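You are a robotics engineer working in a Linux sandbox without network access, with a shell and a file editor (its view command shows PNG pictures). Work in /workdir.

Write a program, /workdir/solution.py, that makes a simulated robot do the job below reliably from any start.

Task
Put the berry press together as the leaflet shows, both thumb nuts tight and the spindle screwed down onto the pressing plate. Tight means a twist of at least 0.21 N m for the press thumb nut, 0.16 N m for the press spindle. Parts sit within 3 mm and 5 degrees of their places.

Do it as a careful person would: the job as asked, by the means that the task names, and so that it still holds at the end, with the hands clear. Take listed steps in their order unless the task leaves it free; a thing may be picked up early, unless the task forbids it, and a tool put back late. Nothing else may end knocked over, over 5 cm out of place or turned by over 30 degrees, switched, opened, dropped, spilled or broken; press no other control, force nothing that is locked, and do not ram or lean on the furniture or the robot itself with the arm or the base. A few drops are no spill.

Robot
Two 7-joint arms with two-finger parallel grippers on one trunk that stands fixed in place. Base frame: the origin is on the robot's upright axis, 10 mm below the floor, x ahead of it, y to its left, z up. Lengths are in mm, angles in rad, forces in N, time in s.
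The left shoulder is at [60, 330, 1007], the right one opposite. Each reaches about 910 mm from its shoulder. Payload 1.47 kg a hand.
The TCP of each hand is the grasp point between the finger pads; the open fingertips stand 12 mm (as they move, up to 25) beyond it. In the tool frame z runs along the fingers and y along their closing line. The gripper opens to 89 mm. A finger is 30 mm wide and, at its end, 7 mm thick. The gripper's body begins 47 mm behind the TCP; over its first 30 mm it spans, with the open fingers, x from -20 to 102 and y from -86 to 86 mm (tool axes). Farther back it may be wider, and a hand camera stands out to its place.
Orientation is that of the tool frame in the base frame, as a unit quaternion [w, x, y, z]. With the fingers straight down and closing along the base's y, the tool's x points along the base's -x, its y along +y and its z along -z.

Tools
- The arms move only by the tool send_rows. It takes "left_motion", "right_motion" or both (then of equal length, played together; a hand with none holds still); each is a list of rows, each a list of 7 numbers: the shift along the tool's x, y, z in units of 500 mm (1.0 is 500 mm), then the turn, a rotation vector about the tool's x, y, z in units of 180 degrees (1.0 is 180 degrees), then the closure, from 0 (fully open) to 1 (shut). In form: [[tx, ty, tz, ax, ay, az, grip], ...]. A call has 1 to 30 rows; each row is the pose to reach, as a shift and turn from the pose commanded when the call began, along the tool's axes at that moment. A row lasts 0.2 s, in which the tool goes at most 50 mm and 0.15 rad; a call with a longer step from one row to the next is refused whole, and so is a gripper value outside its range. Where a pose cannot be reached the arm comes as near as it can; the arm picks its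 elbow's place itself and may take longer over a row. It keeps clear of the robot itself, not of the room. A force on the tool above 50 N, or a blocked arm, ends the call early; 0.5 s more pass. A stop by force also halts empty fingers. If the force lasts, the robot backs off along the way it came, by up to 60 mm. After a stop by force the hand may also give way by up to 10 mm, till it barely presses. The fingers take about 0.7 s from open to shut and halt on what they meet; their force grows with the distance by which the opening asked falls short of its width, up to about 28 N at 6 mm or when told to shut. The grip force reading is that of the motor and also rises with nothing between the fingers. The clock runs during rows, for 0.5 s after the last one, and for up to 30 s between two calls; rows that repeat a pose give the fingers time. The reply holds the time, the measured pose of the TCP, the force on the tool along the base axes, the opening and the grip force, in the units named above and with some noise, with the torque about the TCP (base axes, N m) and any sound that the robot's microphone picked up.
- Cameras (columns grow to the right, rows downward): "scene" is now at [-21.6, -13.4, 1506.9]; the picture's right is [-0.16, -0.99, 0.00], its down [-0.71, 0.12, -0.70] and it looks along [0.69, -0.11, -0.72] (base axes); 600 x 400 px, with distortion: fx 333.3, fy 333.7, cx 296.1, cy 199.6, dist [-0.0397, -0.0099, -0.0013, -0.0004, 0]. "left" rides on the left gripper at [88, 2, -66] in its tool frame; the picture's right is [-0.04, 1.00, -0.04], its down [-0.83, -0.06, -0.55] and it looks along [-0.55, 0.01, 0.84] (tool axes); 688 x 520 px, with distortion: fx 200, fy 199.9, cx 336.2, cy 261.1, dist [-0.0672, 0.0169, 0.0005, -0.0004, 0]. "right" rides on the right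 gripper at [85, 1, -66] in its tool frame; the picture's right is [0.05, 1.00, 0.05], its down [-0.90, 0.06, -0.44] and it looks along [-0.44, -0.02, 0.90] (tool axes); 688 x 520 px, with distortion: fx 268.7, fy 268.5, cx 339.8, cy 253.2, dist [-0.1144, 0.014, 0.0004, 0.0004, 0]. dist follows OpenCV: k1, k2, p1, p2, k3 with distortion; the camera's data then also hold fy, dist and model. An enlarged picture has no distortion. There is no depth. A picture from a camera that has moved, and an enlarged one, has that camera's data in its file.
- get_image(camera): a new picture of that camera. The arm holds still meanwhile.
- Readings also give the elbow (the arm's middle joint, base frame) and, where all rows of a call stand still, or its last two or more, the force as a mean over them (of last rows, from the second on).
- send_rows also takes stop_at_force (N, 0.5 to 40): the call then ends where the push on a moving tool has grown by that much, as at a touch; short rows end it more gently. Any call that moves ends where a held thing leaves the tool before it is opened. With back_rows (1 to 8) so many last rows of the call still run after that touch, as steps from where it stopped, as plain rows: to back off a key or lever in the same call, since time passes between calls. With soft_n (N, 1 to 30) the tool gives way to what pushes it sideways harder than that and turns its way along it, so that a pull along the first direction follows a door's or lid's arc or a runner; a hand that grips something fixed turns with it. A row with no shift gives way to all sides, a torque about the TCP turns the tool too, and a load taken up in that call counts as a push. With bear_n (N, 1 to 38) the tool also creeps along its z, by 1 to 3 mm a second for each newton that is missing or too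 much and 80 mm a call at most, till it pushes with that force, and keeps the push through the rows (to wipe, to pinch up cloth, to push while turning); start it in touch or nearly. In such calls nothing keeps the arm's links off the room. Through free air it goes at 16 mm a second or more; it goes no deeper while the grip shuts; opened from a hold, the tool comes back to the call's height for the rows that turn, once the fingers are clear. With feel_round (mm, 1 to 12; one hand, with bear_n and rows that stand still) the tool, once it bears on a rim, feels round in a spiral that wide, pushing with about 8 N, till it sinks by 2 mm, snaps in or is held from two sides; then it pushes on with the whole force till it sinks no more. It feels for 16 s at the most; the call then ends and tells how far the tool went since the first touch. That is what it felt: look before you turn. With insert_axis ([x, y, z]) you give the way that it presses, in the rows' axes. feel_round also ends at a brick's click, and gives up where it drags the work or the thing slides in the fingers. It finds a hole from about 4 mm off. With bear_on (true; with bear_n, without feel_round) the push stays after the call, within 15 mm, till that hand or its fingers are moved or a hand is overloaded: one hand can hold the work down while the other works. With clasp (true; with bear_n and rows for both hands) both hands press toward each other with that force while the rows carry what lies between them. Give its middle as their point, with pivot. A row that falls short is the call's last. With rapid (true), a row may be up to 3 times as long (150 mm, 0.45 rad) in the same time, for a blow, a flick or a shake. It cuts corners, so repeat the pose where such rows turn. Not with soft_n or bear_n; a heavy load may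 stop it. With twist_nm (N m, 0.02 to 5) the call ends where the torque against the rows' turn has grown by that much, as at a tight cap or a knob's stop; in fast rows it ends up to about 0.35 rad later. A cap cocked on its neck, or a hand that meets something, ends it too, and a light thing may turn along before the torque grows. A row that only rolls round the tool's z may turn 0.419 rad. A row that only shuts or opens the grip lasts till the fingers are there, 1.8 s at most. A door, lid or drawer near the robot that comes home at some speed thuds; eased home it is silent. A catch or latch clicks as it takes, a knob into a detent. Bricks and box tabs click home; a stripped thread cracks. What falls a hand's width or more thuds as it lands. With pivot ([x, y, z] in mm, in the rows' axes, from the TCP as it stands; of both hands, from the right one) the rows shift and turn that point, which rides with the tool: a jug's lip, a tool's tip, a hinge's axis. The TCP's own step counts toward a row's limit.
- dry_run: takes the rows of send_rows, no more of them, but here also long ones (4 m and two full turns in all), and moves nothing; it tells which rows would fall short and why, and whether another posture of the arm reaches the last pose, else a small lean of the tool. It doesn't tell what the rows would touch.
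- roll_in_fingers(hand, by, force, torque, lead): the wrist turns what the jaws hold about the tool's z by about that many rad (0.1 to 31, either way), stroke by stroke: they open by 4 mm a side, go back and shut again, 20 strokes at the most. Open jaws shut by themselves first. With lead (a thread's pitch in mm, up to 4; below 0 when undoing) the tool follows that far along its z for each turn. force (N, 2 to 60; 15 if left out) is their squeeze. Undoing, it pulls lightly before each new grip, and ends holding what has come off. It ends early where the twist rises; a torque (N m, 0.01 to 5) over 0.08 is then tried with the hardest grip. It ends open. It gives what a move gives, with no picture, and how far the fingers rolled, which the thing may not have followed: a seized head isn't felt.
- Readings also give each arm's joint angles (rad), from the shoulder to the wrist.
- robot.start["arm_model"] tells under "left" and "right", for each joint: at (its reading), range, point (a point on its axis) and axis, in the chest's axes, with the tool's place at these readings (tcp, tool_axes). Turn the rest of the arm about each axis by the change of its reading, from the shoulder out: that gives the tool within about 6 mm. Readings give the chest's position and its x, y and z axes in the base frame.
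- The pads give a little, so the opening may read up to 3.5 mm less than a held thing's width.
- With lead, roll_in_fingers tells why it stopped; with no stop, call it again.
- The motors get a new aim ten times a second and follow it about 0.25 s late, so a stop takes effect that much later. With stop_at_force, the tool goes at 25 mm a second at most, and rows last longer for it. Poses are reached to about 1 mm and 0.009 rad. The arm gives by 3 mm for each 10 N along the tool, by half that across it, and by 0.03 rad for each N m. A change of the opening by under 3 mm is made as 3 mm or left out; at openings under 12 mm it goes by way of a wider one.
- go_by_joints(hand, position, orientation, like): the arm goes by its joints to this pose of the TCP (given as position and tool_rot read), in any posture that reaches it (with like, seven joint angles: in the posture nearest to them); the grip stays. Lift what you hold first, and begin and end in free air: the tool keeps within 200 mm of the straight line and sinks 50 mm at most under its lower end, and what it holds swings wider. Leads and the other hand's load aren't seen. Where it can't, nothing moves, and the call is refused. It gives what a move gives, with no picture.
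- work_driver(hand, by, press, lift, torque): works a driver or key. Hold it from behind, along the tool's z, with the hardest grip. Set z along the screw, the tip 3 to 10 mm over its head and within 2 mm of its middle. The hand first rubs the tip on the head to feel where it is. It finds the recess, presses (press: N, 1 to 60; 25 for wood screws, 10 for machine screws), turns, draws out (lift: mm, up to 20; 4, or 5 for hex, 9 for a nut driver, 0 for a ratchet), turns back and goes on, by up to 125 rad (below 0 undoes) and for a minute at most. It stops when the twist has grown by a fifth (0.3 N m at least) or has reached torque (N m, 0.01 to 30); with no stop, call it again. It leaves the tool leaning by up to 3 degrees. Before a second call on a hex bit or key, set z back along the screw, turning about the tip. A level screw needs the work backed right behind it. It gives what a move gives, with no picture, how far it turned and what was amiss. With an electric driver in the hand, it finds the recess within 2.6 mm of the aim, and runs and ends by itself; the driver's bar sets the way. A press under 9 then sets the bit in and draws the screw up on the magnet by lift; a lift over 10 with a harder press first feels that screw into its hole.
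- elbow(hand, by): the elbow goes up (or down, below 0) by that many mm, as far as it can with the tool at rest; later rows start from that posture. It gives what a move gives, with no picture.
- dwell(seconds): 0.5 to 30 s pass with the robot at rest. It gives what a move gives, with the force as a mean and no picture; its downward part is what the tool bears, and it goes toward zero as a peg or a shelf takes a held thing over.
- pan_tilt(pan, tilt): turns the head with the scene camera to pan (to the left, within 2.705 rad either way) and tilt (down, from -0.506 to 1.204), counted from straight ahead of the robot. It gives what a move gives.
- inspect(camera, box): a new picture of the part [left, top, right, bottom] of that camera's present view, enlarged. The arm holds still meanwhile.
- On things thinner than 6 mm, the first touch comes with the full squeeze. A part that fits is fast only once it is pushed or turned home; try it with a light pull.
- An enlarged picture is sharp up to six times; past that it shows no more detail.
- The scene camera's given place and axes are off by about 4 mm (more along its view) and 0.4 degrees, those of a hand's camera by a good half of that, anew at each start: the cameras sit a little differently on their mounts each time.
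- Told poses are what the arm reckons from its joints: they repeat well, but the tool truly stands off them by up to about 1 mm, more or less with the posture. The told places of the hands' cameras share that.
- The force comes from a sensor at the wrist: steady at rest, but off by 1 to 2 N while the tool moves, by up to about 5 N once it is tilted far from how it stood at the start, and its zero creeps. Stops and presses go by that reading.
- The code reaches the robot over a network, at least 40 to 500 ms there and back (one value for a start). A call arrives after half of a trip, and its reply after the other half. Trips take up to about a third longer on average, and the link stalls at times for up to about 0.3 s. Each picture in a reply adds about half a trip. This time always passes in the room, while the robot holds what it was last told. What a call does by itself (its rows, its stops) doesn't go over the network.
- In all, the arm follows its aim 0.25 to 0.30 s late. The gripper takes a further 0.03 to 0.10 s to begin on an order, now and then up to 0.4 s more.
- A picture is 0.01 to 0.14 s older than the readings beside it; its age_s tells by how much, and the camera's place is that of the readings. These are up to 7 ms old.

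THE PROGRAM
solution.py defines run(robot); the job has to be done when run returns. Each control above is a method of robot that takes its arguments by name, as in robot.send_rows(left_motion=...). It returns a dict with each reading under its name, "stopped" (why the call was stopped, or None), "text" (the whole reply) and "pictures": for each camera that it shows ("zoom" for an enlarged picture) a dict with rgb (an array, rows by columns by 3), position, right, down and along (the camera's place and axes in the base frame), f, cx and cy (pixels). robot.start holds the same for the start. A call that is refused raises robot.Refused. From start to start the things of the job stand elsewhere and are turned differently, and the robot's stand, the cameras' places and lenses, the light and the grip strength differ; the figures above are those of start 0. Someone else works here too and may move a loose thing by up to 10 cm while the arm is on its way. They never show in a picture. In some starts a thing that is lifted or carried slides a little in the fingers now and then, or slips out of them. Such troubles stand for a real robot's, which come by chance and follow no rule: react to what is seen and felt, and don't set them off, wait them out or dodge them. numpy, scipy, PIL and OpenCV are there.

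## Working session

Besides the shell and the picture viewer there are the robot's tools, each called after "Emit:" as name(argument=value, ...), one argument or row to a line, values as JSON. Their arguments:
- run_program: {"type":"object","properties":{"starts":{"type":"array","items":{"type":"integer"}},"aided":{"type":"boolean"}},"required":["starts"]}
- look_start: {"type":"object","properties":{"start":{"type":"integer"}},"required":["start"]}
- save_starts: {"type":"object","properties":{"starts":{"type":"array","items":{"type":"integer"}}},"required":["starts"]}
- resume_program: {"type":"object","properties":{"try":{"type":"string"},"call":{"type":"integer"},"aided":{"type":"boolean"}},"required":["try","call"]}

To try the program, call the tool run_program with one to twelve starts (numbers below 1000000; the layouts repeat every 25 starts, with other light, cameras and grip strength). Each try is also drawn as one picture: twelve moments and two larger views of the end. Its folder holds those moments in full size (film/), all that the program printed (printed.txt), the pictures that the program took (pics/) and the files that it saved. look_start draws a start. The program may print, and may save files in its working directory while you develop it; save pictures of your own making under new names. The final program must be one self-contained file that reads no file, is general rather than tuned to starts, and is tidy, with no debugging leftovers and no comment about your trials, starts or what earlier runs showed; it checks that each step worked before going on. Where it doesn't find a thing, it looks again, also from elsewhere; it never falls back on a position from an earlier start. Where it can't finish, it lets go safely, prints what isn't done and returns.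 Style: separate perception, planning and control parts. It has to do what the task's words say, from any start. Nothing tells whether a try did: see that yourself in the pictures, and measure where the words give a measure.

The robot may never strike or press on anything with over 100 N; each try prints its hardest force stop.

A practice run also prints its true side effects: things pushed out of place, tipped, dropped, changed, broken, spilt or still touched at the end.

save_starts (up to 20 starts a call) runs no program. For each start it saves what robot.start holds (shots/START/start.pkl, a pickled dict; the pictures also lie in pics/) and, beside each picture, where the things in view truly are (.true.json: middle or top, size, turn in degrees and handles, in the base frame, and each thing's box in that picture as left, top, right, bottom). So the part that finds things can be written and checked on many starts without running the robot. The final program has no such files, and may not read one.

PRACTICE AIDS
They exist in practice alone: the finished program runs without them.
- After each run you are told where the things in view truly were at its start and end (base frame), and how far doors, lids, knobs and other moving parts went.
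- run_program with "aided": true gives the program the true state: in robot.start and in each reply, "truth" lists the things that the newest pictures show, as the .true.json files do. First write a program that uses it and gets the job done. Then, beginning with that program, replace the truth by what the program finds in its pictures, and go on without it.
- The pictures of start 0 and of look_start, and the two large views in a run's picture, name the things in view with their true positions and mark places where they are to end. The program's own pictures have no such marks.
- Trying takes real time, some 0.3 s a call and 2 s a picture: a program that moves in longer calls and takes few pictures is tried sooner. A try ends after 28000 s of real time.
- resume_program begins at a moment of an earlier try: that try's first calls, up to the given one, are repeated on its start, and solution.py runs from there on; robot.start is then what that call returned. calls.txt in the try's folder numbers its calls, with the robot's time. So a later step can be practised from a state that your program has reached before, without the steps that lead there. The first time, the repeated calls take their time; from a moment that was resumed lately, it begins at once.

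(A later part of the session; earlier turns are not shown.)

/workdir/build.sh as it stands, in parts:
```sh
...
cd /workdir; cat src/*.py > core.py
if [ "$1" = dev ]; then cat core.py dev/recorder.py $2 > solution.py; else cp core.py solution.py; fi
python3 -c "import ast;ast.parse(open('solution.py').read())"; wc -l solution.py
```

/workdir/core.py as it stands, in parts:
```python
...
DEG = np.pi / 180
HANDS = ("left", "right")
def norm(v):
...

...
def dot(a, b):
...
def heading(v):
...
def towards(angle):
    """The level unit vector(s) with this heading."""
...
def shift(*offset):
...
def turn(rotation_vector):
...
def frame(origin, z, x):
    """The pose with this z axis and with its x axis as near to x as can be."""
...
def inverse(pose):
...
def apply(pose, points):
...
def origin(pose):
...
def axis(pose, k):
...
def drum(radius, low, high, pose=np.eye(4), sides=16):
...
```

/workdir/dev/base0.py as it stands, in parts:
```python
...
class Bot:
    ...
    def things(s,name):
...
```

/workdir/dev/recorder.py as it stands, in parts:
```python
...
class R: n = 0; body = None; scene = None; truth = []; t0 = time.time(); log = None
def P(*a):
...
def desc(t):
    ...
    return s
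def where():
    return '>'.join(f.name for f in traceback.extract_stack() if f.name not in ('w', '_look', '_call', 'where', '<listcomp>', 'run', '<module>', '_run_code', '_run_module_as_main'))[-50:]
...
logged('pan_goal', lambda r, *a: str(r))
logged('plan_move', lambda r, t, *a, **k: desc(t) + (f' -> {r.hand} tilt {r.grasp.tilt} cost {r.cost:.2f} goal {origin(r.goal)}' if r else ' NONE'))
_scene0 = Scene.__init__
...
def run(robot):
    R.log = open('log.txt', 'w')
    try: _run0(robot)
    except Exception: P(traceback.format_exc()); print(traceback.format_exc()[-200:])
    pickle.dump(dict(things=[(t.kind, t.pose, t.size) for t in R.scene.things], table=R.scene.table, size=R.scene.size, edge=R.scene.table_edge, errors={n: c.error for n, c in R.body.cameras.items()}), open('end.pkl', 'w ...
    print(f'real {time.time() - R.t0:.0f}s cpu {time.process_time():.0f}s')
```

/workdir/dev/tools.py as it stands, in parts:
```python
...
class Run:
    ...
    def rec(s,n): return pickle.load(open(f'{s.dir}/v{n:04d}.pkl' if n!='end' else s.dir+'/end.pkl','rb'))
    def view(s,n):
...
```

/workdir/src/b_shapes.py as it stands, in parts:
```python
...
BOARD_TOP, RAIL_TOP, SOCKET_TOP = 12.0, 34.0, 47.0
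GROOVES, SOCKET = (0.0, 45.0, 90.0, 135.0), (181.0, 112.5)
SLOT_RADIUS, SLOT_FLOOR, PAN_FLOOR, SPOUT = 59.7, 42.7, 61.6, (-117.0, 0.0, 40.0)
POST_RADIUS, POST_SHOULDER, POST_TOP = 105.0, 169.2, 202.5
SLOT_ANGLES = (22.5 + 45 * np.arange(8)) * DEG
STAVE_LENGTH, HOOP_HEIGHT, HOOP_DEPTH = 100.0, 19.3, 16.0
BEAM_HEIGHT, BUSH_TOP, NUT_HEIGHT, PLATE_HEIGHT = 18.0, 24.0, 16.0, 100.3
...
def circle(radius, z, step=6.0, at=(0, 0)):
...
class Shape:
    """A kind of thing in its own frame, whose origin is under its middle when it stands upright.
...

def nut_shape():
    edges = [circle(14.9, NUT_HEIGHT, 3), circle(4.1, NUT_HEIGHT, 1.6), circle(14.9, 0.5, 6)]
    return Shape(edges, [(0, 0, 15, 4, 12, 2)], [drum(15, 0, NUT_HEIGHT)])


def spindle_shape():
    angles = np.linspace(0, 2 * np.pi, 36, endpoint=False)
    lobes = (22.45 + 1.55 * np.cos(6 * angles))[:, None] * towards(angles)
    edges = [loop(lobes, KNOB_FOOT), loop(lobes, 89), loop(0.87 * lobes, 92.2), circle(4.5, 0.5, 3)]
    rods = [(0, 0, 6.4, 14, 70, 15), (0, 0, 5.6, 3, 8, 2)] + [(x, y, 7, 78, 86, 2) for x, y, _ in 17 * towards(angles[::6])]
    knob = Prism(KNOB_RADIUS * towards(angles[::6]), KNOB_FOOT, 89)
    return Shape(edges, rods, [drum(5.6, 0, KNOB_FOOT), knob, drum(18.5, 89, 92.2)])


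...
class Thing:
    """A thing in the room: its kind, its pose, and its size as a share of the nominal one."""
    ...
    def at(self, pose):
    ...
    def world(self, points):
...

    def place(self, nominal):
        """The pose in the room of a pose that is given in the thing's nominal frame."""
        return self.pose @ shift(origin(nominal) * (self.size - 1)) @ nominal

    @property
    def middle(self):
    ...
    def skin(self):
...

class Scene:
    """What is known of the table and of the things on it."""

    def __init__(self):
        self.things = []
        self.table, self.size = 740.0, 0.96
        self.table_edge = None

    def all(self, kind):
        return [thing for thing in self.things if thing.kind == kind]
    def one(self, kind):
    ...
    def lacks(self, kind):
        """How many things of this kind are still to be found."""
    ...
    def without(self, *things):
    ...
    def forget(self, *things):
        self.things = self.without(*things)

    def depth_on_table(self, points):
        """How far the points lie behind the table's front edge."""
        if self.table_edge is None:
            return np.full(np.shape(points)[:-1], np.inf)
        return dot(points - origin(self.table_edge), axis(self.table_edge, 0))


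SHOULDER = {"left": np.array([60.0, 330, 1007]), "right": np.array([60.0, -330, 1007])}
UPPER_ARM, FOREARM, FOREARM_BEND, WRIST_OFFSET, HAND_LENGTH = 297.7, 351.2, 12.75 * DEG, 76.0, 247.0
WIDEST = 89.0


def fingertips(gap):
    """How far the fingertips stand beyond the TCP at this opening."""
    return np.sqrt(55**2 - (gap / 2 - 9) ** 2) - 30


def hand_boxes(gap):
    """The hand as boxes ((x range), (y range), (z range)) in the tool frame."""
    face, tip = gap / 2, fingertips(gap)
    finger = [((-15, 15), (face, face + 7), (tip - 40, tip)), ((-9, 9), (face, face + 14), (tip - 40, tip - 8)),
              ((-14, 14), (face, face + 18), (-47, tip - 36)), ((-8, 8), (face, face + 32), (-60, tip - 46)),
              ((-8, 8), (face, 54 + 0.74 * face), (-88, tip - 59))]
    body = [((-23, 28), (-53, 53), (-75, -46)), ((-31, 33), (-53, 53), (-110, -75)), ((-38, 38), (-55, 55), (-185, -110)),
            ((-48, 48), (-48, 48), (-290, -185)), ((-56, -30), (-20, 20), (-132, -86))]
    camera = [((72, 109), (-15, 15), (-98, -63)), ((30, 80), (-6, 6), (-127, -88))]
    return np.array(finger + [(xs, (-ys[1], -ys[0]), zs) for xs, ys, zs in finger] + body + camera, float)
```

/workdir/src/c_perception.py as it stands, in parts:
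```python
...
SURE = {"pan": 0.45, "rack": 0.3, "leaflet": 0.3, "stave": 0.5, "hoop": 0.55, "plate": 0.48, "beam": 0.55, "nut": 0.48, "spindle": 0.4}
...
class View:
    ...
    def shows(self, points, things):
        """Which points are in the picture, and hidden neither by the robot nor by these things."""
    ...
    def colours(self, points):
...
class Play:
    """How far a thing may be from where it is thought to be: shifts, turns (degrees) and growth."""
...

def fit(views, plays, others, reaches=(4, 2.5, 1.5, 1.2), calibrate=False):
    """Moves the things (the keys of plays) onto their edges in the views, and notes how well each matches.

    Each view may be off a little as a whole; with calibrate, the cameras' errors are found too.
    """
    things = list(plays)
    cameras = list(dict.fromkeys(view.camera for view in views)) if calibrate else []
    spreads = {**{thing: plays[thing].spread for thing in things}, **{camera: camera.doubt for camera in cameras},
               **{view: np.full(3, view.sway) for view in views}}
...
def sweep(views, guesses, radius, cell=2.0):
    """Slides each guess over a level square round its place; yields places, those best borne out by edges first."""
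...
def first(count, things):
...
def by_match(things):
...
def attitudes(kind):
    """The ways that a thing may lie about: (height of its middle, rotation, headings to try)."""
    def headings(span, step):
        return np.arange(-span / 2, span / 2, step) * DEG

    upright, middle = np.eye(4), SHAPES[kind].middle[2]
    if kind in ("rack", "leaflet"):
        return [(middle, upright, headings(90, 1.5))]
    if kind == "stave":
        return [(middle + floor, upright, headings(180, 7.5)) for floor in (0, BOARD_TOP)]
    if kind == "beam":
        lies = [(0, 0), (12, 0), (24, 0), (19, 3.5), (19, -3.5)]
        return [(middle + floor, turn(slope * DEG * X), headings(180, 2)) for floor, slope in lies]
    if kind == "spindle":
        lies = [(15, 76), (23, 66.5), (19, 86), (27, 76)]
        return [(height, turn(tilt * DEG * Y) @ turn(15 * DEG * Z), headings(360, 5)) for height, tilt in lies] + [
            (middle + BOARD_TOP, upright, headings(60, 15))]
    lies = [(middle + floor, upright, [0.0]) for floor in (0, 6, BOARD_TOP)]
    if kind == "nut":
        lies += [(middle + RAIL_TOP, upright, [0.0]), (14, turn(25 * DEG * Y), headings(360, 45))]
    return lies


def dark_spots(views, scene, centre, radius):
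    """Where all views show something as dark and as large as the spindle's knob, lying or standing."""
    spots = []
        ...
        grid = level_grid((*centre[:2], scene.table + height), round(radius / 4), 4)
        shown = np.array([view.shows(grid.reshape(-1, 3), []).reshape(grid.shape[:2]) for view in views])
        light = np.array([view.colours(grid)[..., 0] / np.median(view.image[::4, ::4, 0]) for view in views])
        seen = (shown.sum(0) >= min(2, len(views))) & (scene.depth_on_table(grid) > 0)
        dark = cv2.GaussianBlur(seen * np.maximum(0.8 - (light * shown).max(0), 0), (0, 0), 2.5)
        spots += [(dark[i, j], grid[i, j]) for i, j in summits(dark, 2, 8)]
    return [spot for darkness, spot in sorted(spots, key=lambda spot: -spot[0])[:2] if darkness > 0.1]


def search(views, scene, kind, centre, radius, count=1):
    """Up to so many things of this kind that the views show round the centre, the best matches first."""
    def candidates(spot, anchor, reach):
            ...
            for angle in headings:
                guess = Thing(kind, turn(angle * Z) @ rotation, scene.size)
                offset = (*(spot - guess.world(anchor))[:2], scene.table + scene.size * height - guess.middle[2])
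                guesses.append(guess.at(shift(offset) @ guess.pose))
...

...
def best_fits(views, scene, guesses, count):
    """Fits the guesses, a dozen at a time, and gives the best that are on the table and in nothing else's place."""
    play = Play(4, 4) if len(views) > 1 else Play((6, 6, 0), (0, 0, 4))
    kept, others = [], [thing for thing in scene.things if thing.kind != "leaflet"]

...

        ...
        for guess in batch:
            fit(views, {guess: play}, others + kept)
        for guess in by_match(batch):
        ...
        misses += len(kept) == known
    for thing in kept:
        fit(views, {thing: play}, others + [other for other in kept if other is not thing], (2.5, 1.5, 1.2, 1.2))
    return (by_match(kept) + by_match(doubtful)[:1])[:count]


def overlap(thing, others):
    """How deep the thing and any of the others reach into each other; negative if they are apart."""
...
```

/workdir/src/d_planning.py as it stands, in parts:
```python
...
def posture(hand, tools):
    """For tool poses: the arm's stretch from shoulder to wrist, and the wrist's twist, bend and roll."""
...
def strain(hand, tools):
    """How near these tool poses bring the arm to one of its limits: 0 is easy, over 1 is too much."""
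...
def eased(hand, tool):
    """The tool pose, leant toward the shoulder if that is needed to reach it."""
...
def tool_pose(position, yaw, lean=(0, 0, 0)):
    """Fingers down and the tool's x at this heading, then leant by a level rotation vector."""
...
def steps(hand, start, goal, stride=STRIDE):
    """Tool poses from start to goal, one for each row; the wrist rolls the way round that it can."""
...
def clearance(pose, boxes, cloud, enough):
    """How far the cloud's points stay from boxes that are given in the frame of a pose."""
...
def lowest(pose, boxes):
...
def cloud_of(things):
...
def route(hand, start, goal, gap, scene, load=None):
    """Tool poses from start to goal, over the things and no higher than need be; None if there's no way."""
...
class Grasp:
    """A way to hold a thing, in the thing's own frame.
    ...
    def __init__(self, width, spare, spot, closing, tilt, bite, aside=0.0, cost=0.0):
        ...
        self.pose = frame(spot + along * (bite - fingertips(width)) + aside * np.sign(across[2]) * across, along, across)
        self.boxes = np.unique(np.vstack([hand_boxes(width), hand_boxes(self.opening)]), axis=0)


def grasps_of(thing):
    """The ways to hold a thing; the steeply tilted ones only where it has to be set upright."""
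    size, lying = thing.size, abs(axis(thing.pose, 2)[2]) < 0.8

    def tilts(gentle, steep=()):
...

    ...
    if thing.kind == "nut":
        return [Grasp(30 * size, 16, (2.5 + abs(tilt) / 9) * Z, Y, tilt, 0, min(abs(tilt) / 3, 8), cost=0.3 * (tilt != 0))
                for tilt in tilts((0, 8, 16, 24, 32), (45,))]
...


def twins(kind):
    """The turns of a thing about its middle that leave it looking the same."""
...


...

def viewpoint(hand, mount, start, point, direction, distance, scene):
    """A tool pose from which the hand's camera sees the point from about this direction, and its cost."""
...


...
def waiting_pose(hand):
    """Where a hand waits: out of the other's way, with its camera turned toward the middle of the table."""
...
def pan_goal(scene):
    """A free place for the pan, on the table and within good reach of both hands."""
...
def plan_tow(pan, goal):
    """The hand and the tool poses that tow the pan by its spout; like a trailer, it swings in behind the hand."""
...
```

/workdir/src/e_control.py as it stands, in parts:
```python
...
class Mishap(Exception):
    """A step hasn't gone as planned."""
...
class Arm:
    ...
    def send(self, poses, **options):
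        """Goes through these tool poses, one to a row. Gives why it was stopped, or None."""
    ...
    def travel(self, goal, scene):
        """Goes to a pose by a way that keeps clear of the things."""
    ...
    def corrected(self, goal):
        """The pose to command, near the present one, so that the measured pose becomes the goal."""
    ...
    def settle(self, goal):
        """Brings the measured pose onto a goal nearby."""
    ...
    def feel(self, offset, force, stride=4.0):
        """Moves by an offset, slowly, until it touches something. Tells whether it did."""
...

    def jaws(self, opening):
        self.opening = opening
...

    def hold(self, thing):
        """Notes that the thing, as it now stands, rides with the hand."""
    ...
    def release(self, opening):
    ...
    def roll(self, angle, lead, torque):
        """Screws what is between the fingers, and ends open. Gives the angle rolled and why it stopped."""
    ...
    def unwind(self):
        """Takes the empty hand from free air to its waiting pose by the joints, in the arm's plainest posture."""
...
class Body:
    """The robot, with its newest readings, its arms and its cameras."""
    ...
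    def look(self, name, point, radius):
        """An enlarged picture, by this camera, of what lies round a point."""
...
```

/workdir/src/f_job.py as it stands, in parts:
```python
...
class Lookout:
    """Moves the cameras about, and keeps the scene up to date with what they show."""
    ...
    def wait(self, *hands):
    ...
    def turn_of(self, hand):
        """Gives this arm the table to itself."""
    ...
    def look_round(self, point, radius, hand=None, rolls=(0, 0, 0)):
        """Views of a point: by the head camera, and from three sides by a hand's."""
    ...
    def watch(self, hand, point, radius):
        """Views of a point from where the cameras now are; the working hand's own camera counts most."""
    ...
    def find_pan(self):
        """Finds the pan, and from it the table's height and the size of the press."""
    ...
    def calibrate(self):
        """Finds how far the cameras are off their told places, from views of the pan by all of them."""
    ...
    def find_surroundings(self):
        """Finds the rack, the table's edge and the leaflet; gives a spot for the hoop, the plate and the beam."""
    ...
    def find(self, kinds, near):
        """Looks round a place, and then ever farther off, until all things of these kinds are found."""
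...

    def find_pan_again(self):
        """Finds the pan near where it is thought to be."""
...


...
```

View /workdir/v/a.png

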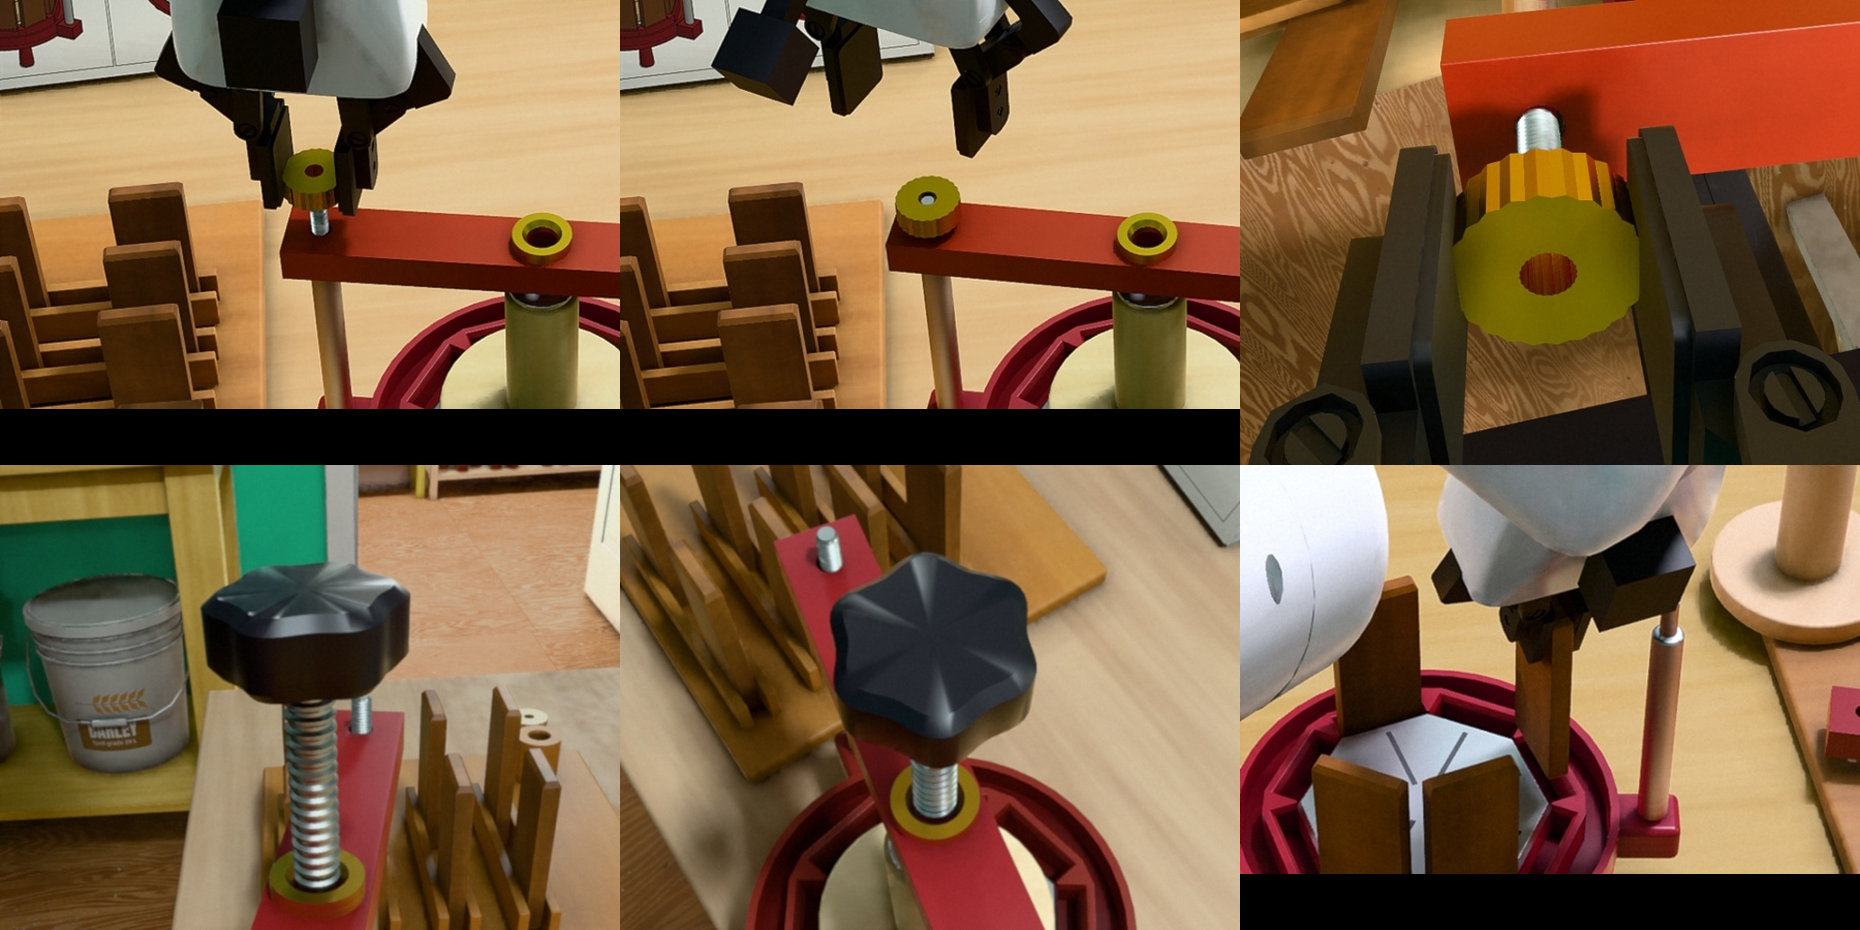

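```bash
cd /workdir
python3 - <<'EOF'
import re
def sub(p,*pairs):
    p='/workdir/'+p; s=open(p).read()
    for a,b in pairs:
        assert a in s,(p,a); s=s.replace(a,b)
    open(p,'w').write(s)
open('/workdir/dev/ed.py','w').write('''def sub(p,*pairs):
    p='/workdir/'+p; s=open(p).read()
    for a,b in pairs:
        assert a in s,(p,a); s=s.replace(a,b)
    open(p,'w').write(s)
def between(p,a,b,new):
    p='/workdir/'+p; s=open(p).read(); i=s.index(a); j=s.index(b,i) if b else len(s)
    open(p,'w').write(s[:i]+new+s[j:])
''')
exec(open('/workdir/dev/ed.py').read())
between('src/b_shapes.py','def nut_shape','def spindle_shape','''def nut_shape():
    edges = [circle(14.8, NUT_HEIGHT, 3), circle(4.1, NUT_HEIGHT, 1.6), circle(14.8, 4, 4)]
    return Shape(edges, [(0, 0, 15, 7, 13, 2)], [drum(15, 4, NUT_HEIGHT), drum(7, 0, 4)])


''')
sub('src/b_shapes.py',('''class Scene:
''','''class Seat:
    """A place on a base thing that takes another from above; the last so many mm of the way in are narrow."""

    def __init__(self, base, nominal, depth):
        self.base, self.nominal, self.depth = base, nominal, depth * base.size

    @property
    def pose(self):
        return self.base.pose @ shift(origin(self.nominal) * (self.base.size - 1)) @ self.nominal


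class Scene:
'''),('''    def place(self, nominal):
        """The pose in the room of a pose that is given in the thing's nominal frame."""
        return self.pose @ shift(origin(nominal) * (self.size - 1)) @ nominal

''',''),('''        self.things = []
''','''        self.things = []
        self.fitted = {}  # the things that are in their places in the press, with their poses in the pan's frame
'''),('''        self.things = self.without(*things)
''','''        self.things = self.without(*things)
        self.fitted = {thing: pose for thing, pose in self.fitted.items() if thing in self.things}

    def note_fitted(self, thing):
        self.fitted[thing] = inverse(self.one("pan").pose) @ thing.pose

    def follow_pan(self):
        for thing, pose in self.fitted.items():
            thing.pose = self.one("pan").pose @ pose

    def seats(self, kind):
        """Where the leaflet puts the things of this kind; a nut and the spindle before they are screwed down."""
        pan, basket_top = self.one("pan"), SLOT_FLOOR + STAVE_LENGTH
        if kind == "stave":
            slot = shift(SLOT_RADIUS, 0, SLOT_FLOOR) @ turn(np.pi / 2 * Z)
            return [Seat(pan, turn(angle * Z) @ slot, PAN_FLOOR - SLOT_FLOOR) for angle in SLOT_ANGLES]
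        if kind == "nut":
            return [Seat(pan, shift(0, y, POST_TOP - 4.6), 4.6) for y in (-POST_RADIUS, POST_RADIUS)]
        if kind == "spindle":
            return [Seat(self.one("beam"), shift(0, 0, BUSH_TOP - 10.7), 10.7)]
        foot, rim = {"hoop": (basket_top - HOOP_DEPTH, basket_top), "beam": (POST_SHOULDER, POST_TOP),
                     "plate": (PAN_FLOOR, basket_top - HOOP_DEPTH + HOOP_HEIGHT)}[kind]
        return [Seat(pan, shift(0, 0, foot), rim - foot)]

    def free_seats(self, kind):
        taken = [thing.middle for thing in self.fitted if thing.kind == kind]
        return [seat for seat in self.seats(kind) if all(norm((origin(seat.pose) - middle)[:2]) > 12 for middle in taken)]
'''))
sub('src/c_perception.py',('''view.shows(grid.reshape(-1, 3), []).reshape''','''view.shows(grid.reshape(-1, 3), scene.things).reshape'''),
('''        light = np.array([view.colours(grid)[..., 0] / np.median(view.image[::4, ::4, 0]) for view in views])''','''        light = np.array([abs(view.colours(grid)) @ (1, 2, 2) / np.median(view.image[::4, ::4, 0]) for view in views])'''),
("np.maximum(0.8 - (light","np.maximum(1 - (light"),("[:2] if darkness > 0.1","[:3] if darkness > 0.1"),
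("guess = Thing(kind, turn(angle * Z) @ rotation, scene.size)",'guess = Thing(kind, turn(angle * Z) @ rotation, 1.0 if kind == "leaflet" else scene.size)'),
("scene.table + scene.size * height","scene.table + guess.size * height"),
("(middle + RAIL_TOP, upright, [0.0]), (14, turn(25 * DEG * Y), headings(360, 45))]","(middle + RAIL_TOP, upright, [0.0])] + [(10.2 + floor, turn(25 * DEG * Y), headings(360, 30)) for floor in (0, BOARD_TOP)]"),
('''    play = Play(4, 4) if len(views) > 1 else Play((6, 6, 0), (0, 0, 4))
''',''),
("fit(views, {guess: play}, others + kept)","fit(views, {guess: resting_play(guess, 4) if len(views) > 1 else Play((6, 6, 0), (0, 0, 4))}, others + kept)"),
('''    for thing in kept:
        fit(views, {thing: play}, others + [other for other in kept if other is not thing], (2.5, 1.5, 1.2, 1.2))
''',''),
('''def fit(views''','''def resting_play(thing, spread):
    """The play of a thing at rest: one that stands squarely on something stays on it."""
    if thing.kind in ("pan", "rack", "stave") and abs(axis(thing.pose, 2)[2]) > np.cos(2 * DEG):
        return Play((spread, spread, 0.1), (0.05, 0.05, spread))
    return Play(spread, spread)


def fit(views'''))
between('src/d_planning.py','def twins(','def viewpoint','''def twins(thing):
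    """The turns of a thing about its middle that leave it looking the same."""
    count = 2 if thing.kind in ("stave", "beam") else 32
    flips = [np.eye(4), turn(np.pi * X)] if thing.kind == "stave" else [np.eye(4)]
    middle = thing.size * thing.shape.middle[2] * Z
    return np.array([shift(middle) @ flip @ turn(k * 2 * np.pi / count * Z) @ shift(-middle) for flip in flips for k in range(count)])


class Holds:
    """For a thing at one place: what it costs each hand to hold it by each grasp and raise it, and as which twin."""

    def __init__(self, thing, grasps, others, seat=None):
        self.grasps, self.seat = grasps, seat
        self.costs, self.twins = np.full((len(HANDS), len(grasps)), np.inf), {}
        thing, rise = (thing.at(seat.pose), seat.depth + 12) if seat else (thing, 30)
        turns, floor, cloud = twins(thing), thing.skin[:, 2].min(), cloud_of(others)
        cloud = cloud[norm(cloud - thing.middle) < 350]
        for (h, hand), (g, grasp) in itertools.product(enumerate(HANDS), enumerate(grasps)):
            tools = thing.pose @ turns @ grasp.pose
            effort = np.maximum(strain(hand, tools), strain(hand, shift(rise * Z) @ tools))
            efforts = grasp.cost + effort**2 + abs(posture(hand, tools)[3]) / 20 + 2 * (1 + axis(tools, 2)[:, 2])
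            for k in np.argsort(np.where(effort < 1, efforts, np.inf)):
                if effort[k] >= 1 or efforts[k] >= self.costs[h, g]:
                    break
                room = clearance(tools[k], grasp.boxes, cloud, 12) if lowest(tools[k], grasp.boxes) > floor + 0.5 else 0
                cost = efforts[k] + 3 / (1 + room) - 3 / 13
                if room > 0.4 and cost < self.costs[h, g]:
                    self.costs[h, g], self.twins[h, g] = cost, turns[k]


class Move:
    """The cheapest way to carry a thing to a seat without changing the grip."""

    def __init__(self, source, target):
        costs = source.costs + target.costs
        best = np.unravel_index(costs.argmin(), costs.shape)
        self.cost, self.hand, self.grasp, self.seat = costs[best], HANDS[best[0]], source.grasps[best[1]], target.seat
        self.taken_as, self.put_as = source.twins.get(best), target.twins.get(best)


def rests(thing, scene):
    """Seats where the thing can be stood for a moment, to be taken another way."""
    rack, pan = scene.one("rack"), scene.one("pan")
    if thing.kind == "spindle":
        return [Seat(rack, shift(*SOCKET, BOARD_TOP), SOCKET_TOP - BOARD_TOP)]
    if thing.kind == "stave":
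        seats = [Seat(rack, shift(x, y, BOARD_TOP) @ turn(np.pi / 2 * Z), RAIL_TOP - BOARD_TOP) for x in GROOVES for y in (-45, 0, 45)]
    else:
        seats = [Seat(rack, shift(x, y, BOARD_TOP), 0) for x in (0, 45, 90, 185) for y in (-88, 100) if thing.kind == "nut"]
        seats += [Seat(pan, shift(x, y, 0), 0) for x in (-60, 20, 100, 180) for y in (-160, -120, 120, 160)]
    return [seat for seat in seats if scene.depth_on_table(origin(seat.pose)) > thing.shape.radius
            and overlap(thing.at(shift(3 * Z) @ seat.pose), scene.without(thing, rack)) < -4
            and overlap(thing.at(shift(3 * Z) @ seat.pose), [rack]) < 0 and norm(origin(seat.pose - thing.pose)) > 15]


def plan_move(thing, seat, scene):
    """The next move that brings the thing to its seat, or to a rest from which it can get there."""
    others = scene.without(thing)
    grasps, later_grasps = grasps_of(thing), grasps_of(thing.at(seat.pose))
    source = Holds(thing, grasps, others)
    best = Move(source, Holds(thing, grasps, others, seat))
    total = best.cost
    if total > 6:
        target = Holds(thing, later_grasps, others, seat)
        for rest in rests(thing, scene):
            onward = Move(Holds(thing, later_grasps, others, rest), target).cost + 1
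            move = Move(source, Holds(thing, grasps, others, rest)) if onward < total else None
            if move and move.cost + onward < total:
                best, total = move, move.cost + onward
    return best if np.isfinite(total) else None


def pair_up(things, seats, scene):
    """Shares like things out among their seats; gives the pairs, those with a seat that is hard to get at first."""
    grasps, placed = grasps_of(things[0].at(seats[0].pose)), {seat: things[0].at(seat.pose) for seat in seats}
    sources = [Holds(thing, grasps, scene.without(thing)) for thing in things]
    targets = [Holds(things[0], grasps, scene.without(*things) + [placed[other] for other in seats if other is not seat], seat)
               for seat in seats]
    costs = np.array([[min(Move(source, target).cost, 12) for target in targets] for source in sources])
    pairs = sorted(zip(*linear_sum_assignment(costs)), key=lambda pair: (costs[pair] >= 12, -targets[pair[1]].costs.min()))
    return [(things[row], seats[column]) for row, column in pairs]


def screwing_pose(thing):
    """The hand, the tool pose and the grasp for turning a nut or the spindle about its upright axis."""
    grasp = next(grasp for grasp in grasps_of(thing) if grasp.tilt == 0)
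    position = origin(thing.pose @ grasp.pose)
    tools = {hand: tool_pose(position, heading(position - SHOULDER[hand])) for hand in HANDS}
    hand = min(HANDS, key=lambda hand: posture(hand, tools[hand])[0])
    return hand, tools[hand], grasp


def stand_off(hand, tool, grasp, scene, thing):
    """The pose, back along the fingers, from which the open hand goes in to a grasp or to which it withdraws."""
    cloud, poses = cloud_of(scene.without(thing)), [eased(hand, tool @ shift(-back * Z)) for back in (42, 60, 80, 110)]
    rooms = [min(clearance(shift(rise * Z) @ pose, grasp.boxes, cloud, 7) for rise in (0, 25, 60)) for pose in poses]
    return poses[np.argmax(rooms)]


''')
sub('src/d_planning.py',("Grasp(30 * size, 16, (2.5 + abs(tilt) / 9) * Z","Grasp(29.5 * size, 16, (3 + abs(tilt) / 9) * Z"))
between('src/f_job.py','    def find_pan_again',None,'''    def find_pan_again(self, views=None):
        """Finds the pan near where it is thought to be."""
        pan, others = self.scene.one("pan"), [thing for thing in self.scene.things if thing not in self.scene.fitted]
        views = views or self.look_round(pan.middle, 160)
        found = first(6, sweep(views, [pan.at(pan.pose @ turn(angle * DEG * Z)) for angle in range(-30, 31, 3)], 110))
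        for guess in found:
            riders = [thing.at(guess.pose @ pose) for thing, pose in self.scene.fitted.items()]
            fit(views, {guess: resting_play(guess, 4)}, riders + [other for other in others if other is not pan])
        best = by_match(found)[0]
        if best.match < SURE["pan"]:
            raise Mishap("the pan was lost from view")
        pan.pose = best.pose
        self.scene.follow_pan()

    def measure(self, hand, thing, play, base=None):
        """Brings the thing's pose up to date, together with that of the base that it is on or over."""
        radius = thing.shape.radius + (22 if base else 10)
        views = self.watch(hand, thing.middle - 10 * Z, radius)
        plays = {thing: play, **({base: Play((2, 2, 0.1), (0.02, 0.02, 0.7))} if base else {})}
        fit(views, plays, self.scene.without(*plays), (5, 3.5, 2.5, 1.5, 1, 0.8))
        if base not in self.scene.fitted and thing not in self.scene.fitted:
            self.scene.follow_pan()
        return views


PUSH = {"stave": 6, "hoop": 6, "plate": 5, "beam": 7, "nut": 3, "spindle": 3}  # N
THREADS = {"nut": (1.25, 0.3), "spindle": (3.5, 0.24)}  # pitch, and the twist to reach in N m
HOVER = 7.0


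class Job:
    """The steps of the leaflet, each checked before the next."""

    def __init__(self, robot):
        self.body, self.scene = Body(robot), Scene()
        self.lookout = Lookout(self.body, self.scene)

    def survey(self):
        lookout = self.lookout
        for arm in self.body.arms.values():
            arm.unwind()
        lookout.find_pan()
        lookout.find(("hoop", "plate", "beam"), lookout.find_surroundings())
        self.bring_pan_near()
        lookout.calibrate()
        rack = self.scene.one("rack")
        self.scene.forget(rack)
        lookout.find(("rack", "stave"), rack.world((80, 10, 0)))
        lookout.find(("spindle", "nut"), rack.world((100, 180, 0)))

    def bring_pan_near(self):
        """Tows the pan by its spout to where the hands can work on it from above."""
        pan, goal = self.scene.one("pan"), pan_goal(self.scene)
        for _ in range(4):
            if dot(origin(pan.pose) - goal, axis(pan.pose, 0)) < 20:
                return
            hand, poses = plan_tow(pan, goal)
            arm = self.lookout.turn_of(hand)
            arm.opening = 50
            arm.travel(poses[0] @ shift(-50 * Z), self.scene)
            if arm.reach(poses[0], 8) < 5:
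                arm.jaws(0)
                if abs(arm.gap - 23.5 * pan.size) < 4:
                    lifted = [shift(7 * Z) @ pose for pose in poses[:1] * 3 + poses]
                    arm.send(lifted + [shift(5 * Z + 2 * axis(poses[-1], 0)) @ poses[-1]])
                    moved = arm.pose @ inverse(poses[0]) @ pan.pose
                    pan.pose = frame((*origin(moved)[:2], self.scene.table), Z, axis(moved, 0))
                arm.jaws(50)
            arm.move(arm.aim @ shift(-60 * Z))
            self.lookout.find_pan_again()

    def fit_all(self, kind):
        """Brings all things of a kind to their seats."""
        scene = self.scene
        near = scene.one("pan").middle
        for _ in range(3 * len(scene.seats(kind)) + 6):
            if not scene.free_seats(kind):
                return
            self.lookout.find((kind,), near)
            pairs = pair_up([thing for thing in scene.all(kind) if thing not in scene.fitted], scene.free_seats(kind), scene)
            moves = ((thing, plan_move(thing, seat, scene)) for thing, seat in pairs)
            thing, move = next((pair for pair in moves if pair[1]), (None, None))
            if not move:
                raise Mishap(f"no hand can bring the {kind} to its place")
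            try:
                self.put(self.take(thing, move), move)
                self.check_seated(move.hand, thing, move.seat.base)
            except Mishap as mishap:
                print(f"{mishap}; looking again")
                near = thing.middle
                self.recover(self.body.arms[move.hand], thing, move)
        raise Mishap(f"the {kind} didn't get to its place")

    def take(self, thing, move):
        """Looks at the thing once more, grips it and raises it. Gives the arm."""
        arm, grasp = self.lookout.turn_of(move.hand), move.grasp
        thing.pose, arm.opening = thing.pose @ move.taken_as, grasp.opening
        arm.travel(stand_off(arm.hand, thing.pose @ grasp.pose, grasp, self.scene, thing), self.scene)
        self.lookout.measure(arm.hand, thing, resting_play(thing, 2))
        if thing.match < 0.7 * SURE[thing.kind]:
            raise Mishap(f"the {thing.kind} isn't where it was")
        if arm.reach(thing.pose @ grasp.pose, 5) > 3.5:
            raise Mishap(f"the fingers met something on their way to the {thing.kind}")
        arm.jaws(0)
        if not -3.5 < arm.gap - grasp.width < 2.5:
            raise Mishap(f"the fingers didn't close on the {thing.kind}")
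        thing.pose = arm.pose @ grasp.squared(inverse(arm.pose) @ thing.pose)
        arm.hold(thing)
        arm.move(shift(30 * Z) @ arm.aim, 8)
        return arm

    def put(self, arm, move):
        """Carries what the arm holds over the seat, lines it up by sight, lowers it by feel and lets go."""
        thing, seat = arm.load, move.seat

        def tool(height, aside=(0, 0, 0)):
            return shift(height * Z + aside) @ seat.pose @ move.put_as @ inverse(arm.grip)

        def height():
            return thing.middle[2] - thing.at(seat.pose).middle[2]

        arm.travel(eased(arm.hand, tool(seat.depth + 25)), self.scene)
        arm.move(tool(seat.depth + HOVER + 4), 8)
        for aside in np.vstack([np.zeros((2, 3)), 1.3 * towards(np.array([0, 2, 1, 3]) * np.pi / 2)]):
            self.lookout.measure(arm.hand, thing, Play((2, 0.15, 2), (0.3, 2, 0.3), axes=arm.pose), seat.base)
            arm.hold(thing)
            arm.settle(tool(seat.depth + HOVER - 3, aside))
            for _ in range(3):
                arm.feel(-(height() + 5) * Z, PUSH[thing.kind], 3)
                if not 1.5 < height() < seat.depth - 3:
                    break
            if height() < np.clip(seat.depth / 2, 2.5, 5):
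                self.let_go(arm, thing, move.grasp)
                return
            arm.move(shift((seat.depth + HOVER + 4 - height()) * Z) @ arm.aim, 8)
        raise Mishap(f"the {thing.kind} wouldn't go in")

    def let_go(self, arm, thing, grasp):
        arm.release(grasp.opening)
        arm.move(stand_off(arm.hand, arm.aim, grasp, self.scene, thing), 10)

    def check_seated(self, hand, thing, base):
        """Looks at a thing that has been put down, and notes it as fitted if it sits in one of its seats."""
        self.lookout.measure(hand, thing, Play((1.5, 1.5, 0.3), 1.5), base)
        if thing.match < 0.7 * SURE[thing.kind]:
            raise Mishap(f"the {thing.kind} isn't where it was put")
        for seat in self.scene.free_seats(thing.kind):
            offset = thing.middle - thing.at(seat.pose).middle
            if norm(offset[:2]) < 3 and offset[2] < 4 and abs(axis(thing.pose, 2)[2]) > np.cos(5 * DEG):
                self.scene.note_fitted(thing)

    def recover(self, arm, thing, move):
        """Gets the hand clear after a mishap; the thing has to be found anew."""
        if arm.load:
            raise Mishap("still holding")
        arm.release(move.grasp.opening)
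        arm.move(eased(arm.hand, arm.aim @ shift(-40 * Z)), 10)
        self.scene.forget(thing)

    def screw_down(self, thing):
        """Turns a nut or the spindle until it is tight."""
        hand, tool, grasp = screwing_pose(thing)
        arm = self.lookout.turn_of(hand)
        arm.opening = grasp.opening
        arm.travel(eased(hand, shift(30 * Z) @ tool), self.scene)
        if arm.reach(tool, 4) > 3.5:
            raise Mishap(f"the fingers met something on their way to the {thing.kind}")
        for _ in range(6):
            _, stopped = arm.roll(25, *THREADS[thing.kind])
            if stopped:
                break
        thing.pose = shift(0, 0, arm.pose[2, 3] - tool[2, 3]) @ thing.pose
        self.let_go(arm, thing, grasp)
        self.lookout.measure(hand, thing, Play((1, 1, 3), 1), self.scene.one("beam"))
        self.scene.note_fitted(thing)


def run(robot):
    job = Job(robot)
    job.survey()
    for kind in ("stave", "hoop", "plate", "beam", "nut", "spindle"):
        job.fit_all(kind)
        for thing in job.scene.all(kind) if kind in THREADS else ():
            job.screw_down(thing)
    job.lookout.wait(*HANDS)
''')
sub('src/d_planning.py',('''        self.boxes = np.unique(np.vstack([hand_boxes(width), hand_boxes(self.opening)]), axis=0)
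''','''        self.boxes = np.unique(np.vstack([hand_boxes(width), hand_boxes(self.opening)]), axis=0)

    def squared(self, grip):
        """A thing's pose in the tool frame, once the closing fingers have centred it and turned it square to them."""
        seen = grip @ self.pose
        return frame(origin(seen) * (1, 0, 1), axis(seen, 2) * (1, 0, 1), axis(seen, 0) * (1, 0, 1)) @ inverse(self.pose)
'''))
sub('src/e_control.py',('''    def jaws(self, opening):''','''    def reach(self, goal, force):
        """Goes in to a grasp along the fingers, slowly and ready to stop. Gives how far short of it the hand ended."""
        self.settle(goal @ shift(0, 0, max(apply(inverse(goal), origin(self.pose))[2], -110)))
        self.send(steps(self.hand, self.aim, self.corrected(goal), 5), stop_at_force=force)
        return norm(origin(goal - self.pose))

    def jaws(self, opening):'''))
sub('dev/recorder.py',("goal {origin(r.goal)}","goal {origin(r.seat.pose)} on {r.seat.base.kind}"),
("    except Exception: P(","    except BaseException: P("),
("def where():","_print = print\ndef print(*a, **k):\n    _print(*a, **k)\n    if 'file' not in k and R.log: P('PRINT', *a)\ndef where():"),
("    pickle.dump(dict(things=","    try: R.body.look('scene', R.scene.one('pan').middle, 160); P('END', [(t['name'][-5:], t['centre'], t['yaw'], t['tilt']) for t in R.truth])\n    except Exception: pass\n    pickle.dump(dict(things="))
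EOF
./build.sh dev; cd dev; cat > p4.py <<'EOF'
# kinematic dry run of the plans on surveyed scenes
from tools import *
import sys
def sim(sc,verbose=True):
    pose={h:waiting_pose(h) for h in HANDS}; out=[]
    for kind in ("stave","hoop","plate","beam","nut","spindle"):
        for it in range(20):
            loose=[t for t in sc.all(kind) if t not in sc.fitted]
            if not loose: break
            t0=time.time()
            for thing,seat in pair_up(loose,sc.free_seats(kind),sc):
                m=plan_move(thing,seat,sc)
                if m: break
            if not m: out.append(f'{kind} FAIL'); thing.pose=seat.pose; sc.note_fitted(thing); continue
            h=m.hand; thing.pose=thing.pose@m.taken_as; T=thing.pose@m.grasp.pose
            o=[x for x in HANDS if x!=h][0]; bad=''
            if route(o,pose[o],waiting_pose(o),40,sc) is None: bad+=' PARK!'
            pose[o]=waiting_pose(o)
            if route(h,pose[h],stand_off(h,T,m.grasp,sc,thing),m.grasp.opening,sc) is None: bad+=' R1!'
            thing.pose=shift(30*Z)@thing.pose; G=m.seat.pose@m.put_as@m.grasp.pose
            if route(h,shift(30*Z)@T,eased(h,shift((m.seat.depth+25)*Z)@G),m.grasp.width,sc,thing) is None: bad+=' R2!'
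            thing.pose=m.seat.pose@m.put_as; pose[h]=stand_off(h,G,m.grasp,sc,thing)
            if m.seat is seat: sc.note_fitted(thing)
            out.append(f"{kind[:2]}:{h[0]}{m.grasp.tilt}/{m.cost:.1f}{'' if m.seat is seat else '(rest)'}{bad}"+(f'[{time.time()-t0:.0f}s]' if time.time()-t0>4 else ''))
        if kind in THREADS:
            for t in sc.all(kind): h,T,g=screwing_pose(t); out.append(f'screw {h[0]}{posture(h,T)[0]:.0f}')
    print(' '.join(out))
if __name__=='__main__':
  for d in sorted(glob.glob('../runs/019_*'))+['../runs/017_start1']:
    r=Run(d[8:]); sc=r.scene('end')
    ns=[n for n in r.ns if r.rec(n)['where'].endswith('survey>find>look_round')]; ns=ns[6:9]
    sc.forget(*sc.all('nut'),*sc.all('spindle')); v=[r.view(n) for n in ns]
    for k in('spindle','nut'):
        f=search(v,sc,k,v[0].point,160,sc.lacks(k)); sc.things+=f
        for t in f: print('   ',desc(t,v[1].truth))
    print(d); t=time.time(); sim(sc); print(round(time.time()-t))
EOF
python3 p4.py
```

```text
1608 solution.py
    spindle [656.1 306.9 771. ] yaw -16.5 tilt 65.0 s 0.993 m 0.53 | err [ 0.1 -2.1 -1. ] true yaw 106.0 tilt 66
    nut [590.6 274.4 768.6] yaw -0.0 tilt 1.4 s 0.993 m 0.77 | err [-0.4 -0.6 -1.4] true yaw -139.0 tilt 0
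    nut [597.6 334.5 756.7] yaw 0.0 tilt 0.4 s 0.993 m 0.76 | err [ 0.6 -0.5 -1.3] true yaw -88.0 tilt 0
../runs/019_start0
st:l21/2.4 st:l0/0.1 st:l7/0.7 st:l7/1.1 st:l7/1.1 st:r7/1.4 st:l0/0.2 st:r0/0.6 hoop FAIL pl:r8/0.6 be:r0/0.1 nu:l0/0.7 nu:l24/3.0 screw r522 screw l620 sp:l32/2.9 screw r588
7
    spindle [691.5 426.6 754.4] yaw 105.5 tilt 77.0 s 0.921 m 0.54 | err [ 2.5 -0.4 -1.6] true yaw -90.0 tilt 76
    nut [539.2 383.4 745.6] yaw 0.0 tilt 0.5 s 0.921 m 0.72 | err [ 2.2 -0.6 -2.4] true yaw -77.0 tilt 0
    nut [521.9 305.3 748.3] yaw 180.0 tilt 26.5 s 0.921 m 0.69 | err [ 1.9  0.3 -1.7] true yaw -80.0 tilt 25
../runs/019_start10
st:l7/0.6 st:l0/0.3 st:l7/0.6 st:l0/0.3 st:l0/0.3 st:r14/1.5 st:l0/0.2 st:r0/0.5 hoop FAIL pl:r0/0.0 be:r0/0.2 nu:l0/0.1 nu:r24/3.9 screw l562 screw r536 sp:l72/6.5 screw r579
8
    spindle [641.4 229.7 754.5] yaw -99.1 tilt 75.1 s 0.956 m 0.54 | err [-0.6 -0.3 -1.5] true yaw -83.0 tilt 76
    nut [570.6 178.3 746.1] yaw -0.0 tilt 0.6 s 0.956 m 0.75 | err [-0.4 -0.7 -1.9] true yaw -149.0 tilt 0
    nut [659.   86.3 758. ] yaw -0.0 tilt 2.7 s 0.956 m 0.71 | err [ 1.  -1.7 -1. ] true yaw -177.0 tilt 0
../runs/019_start11
st:r14/1.2 st:r0/0.2 st:r0/0.1 st:l14/2.2 st:r7/0.9 st:r0/0.2 st:r0/0.2 st:r0/0.1 hoop FAIL pl:r0/0.0 be:r0/0.1 nu:l16/2.4 nu:r8/1.6 screw r453 screw r540 sp:r-16/2.6 R1! screw r511
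8
    nut [641.5 242.7 738.4] yaw 0.0 tilt 0.3 s 0.982 m 0.74 | err [-0.5 -0.3 -0.6] true yaw 105.0 tilt 0
    nut [577.1 250.3 738.2] yaw -0.0 tilt 0.6 s 0.982 m 0.73 | err [ 0.1 -0.7 -0.8] true yaw 173.0 tilt 0
../runs/019_start3
st:l0/1.1 st:r0/0.1 st:r0/0.2 st:r7/1.1 st:r0/0.2 st:r0/0.2 st:l7/1.1 st:r0/0.1 hoop FAIL pl:r0/0.0 be:r0/0.1 nu:r24/2.7 nu:l8/1.5 screw r549 screw r471
6
    spindle [825.8 181.3 758.7] yaw -109.3 tilt 74.8 s 0.945 m 0.64 | err [-3.2 -0.7  2.7] true yaw 15.0 tilt 76
    nut [619.3 231.3 748.8] yaw -0.0 tilt 0.3 s 0.945 m 0.83 | err [ 0.3 -0.7  0.8] true yaw -48.0 tilt 0
    nut [703.1 206.  749. ] yaw 0.0 tilt 0.1 s 0.945 m 0.83 | err [-0.9 -1.   1. ] true yaw 149.0 tilt 0
../runs/019_start5
st:l0/0.3 st:r0/0.5 st:r14/1.5 st:r0/0.2 st:l7/1.0 st:r0/0.1 st:r0/0.3 st:r30/3.0(rest) st:r0/0.3 hoop FAIL pl:r0/0.0 be:r0/0.1 nu:l16/1.9 nu:l24/2.7 screw r555 screw r428 sp:l-52/4.7 screw r507
8
    spindle [765.3 299.5 753.2] yaw 67.0 tilt 83.2 s 0.932 m 0.59 | err [-0.7 -0.5 -0.8] true yaw 168.0 tilt 86
    nut [625.2 264.7 751.9] yaw -0.0 tilt 2.4 s 0.932 m 0.74 | err [-0.8 -0.3 -0.1] true yaw -170.0 tilt 0
    nut [632.  365.  740.4] yaw 0.0 tilt 1.3 s 0.932 m 0.70 | err [-0.   0.  -0.6] true yaw -107.0 tilt 0
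../runs/017_start1
st:l7/0.6 st:l0/0.3 st:l0/0.2 st:l0/0.3 st:l0/0.6 st:r0/0.7 stave FAIL st:l14/1.7 hoop FAIL pl:r8/0.6 be:r0/0.1 nu:l0/0.1 nu:l16/2.5 screw r512 screw l603 spindle FAIL screw r578
9
```

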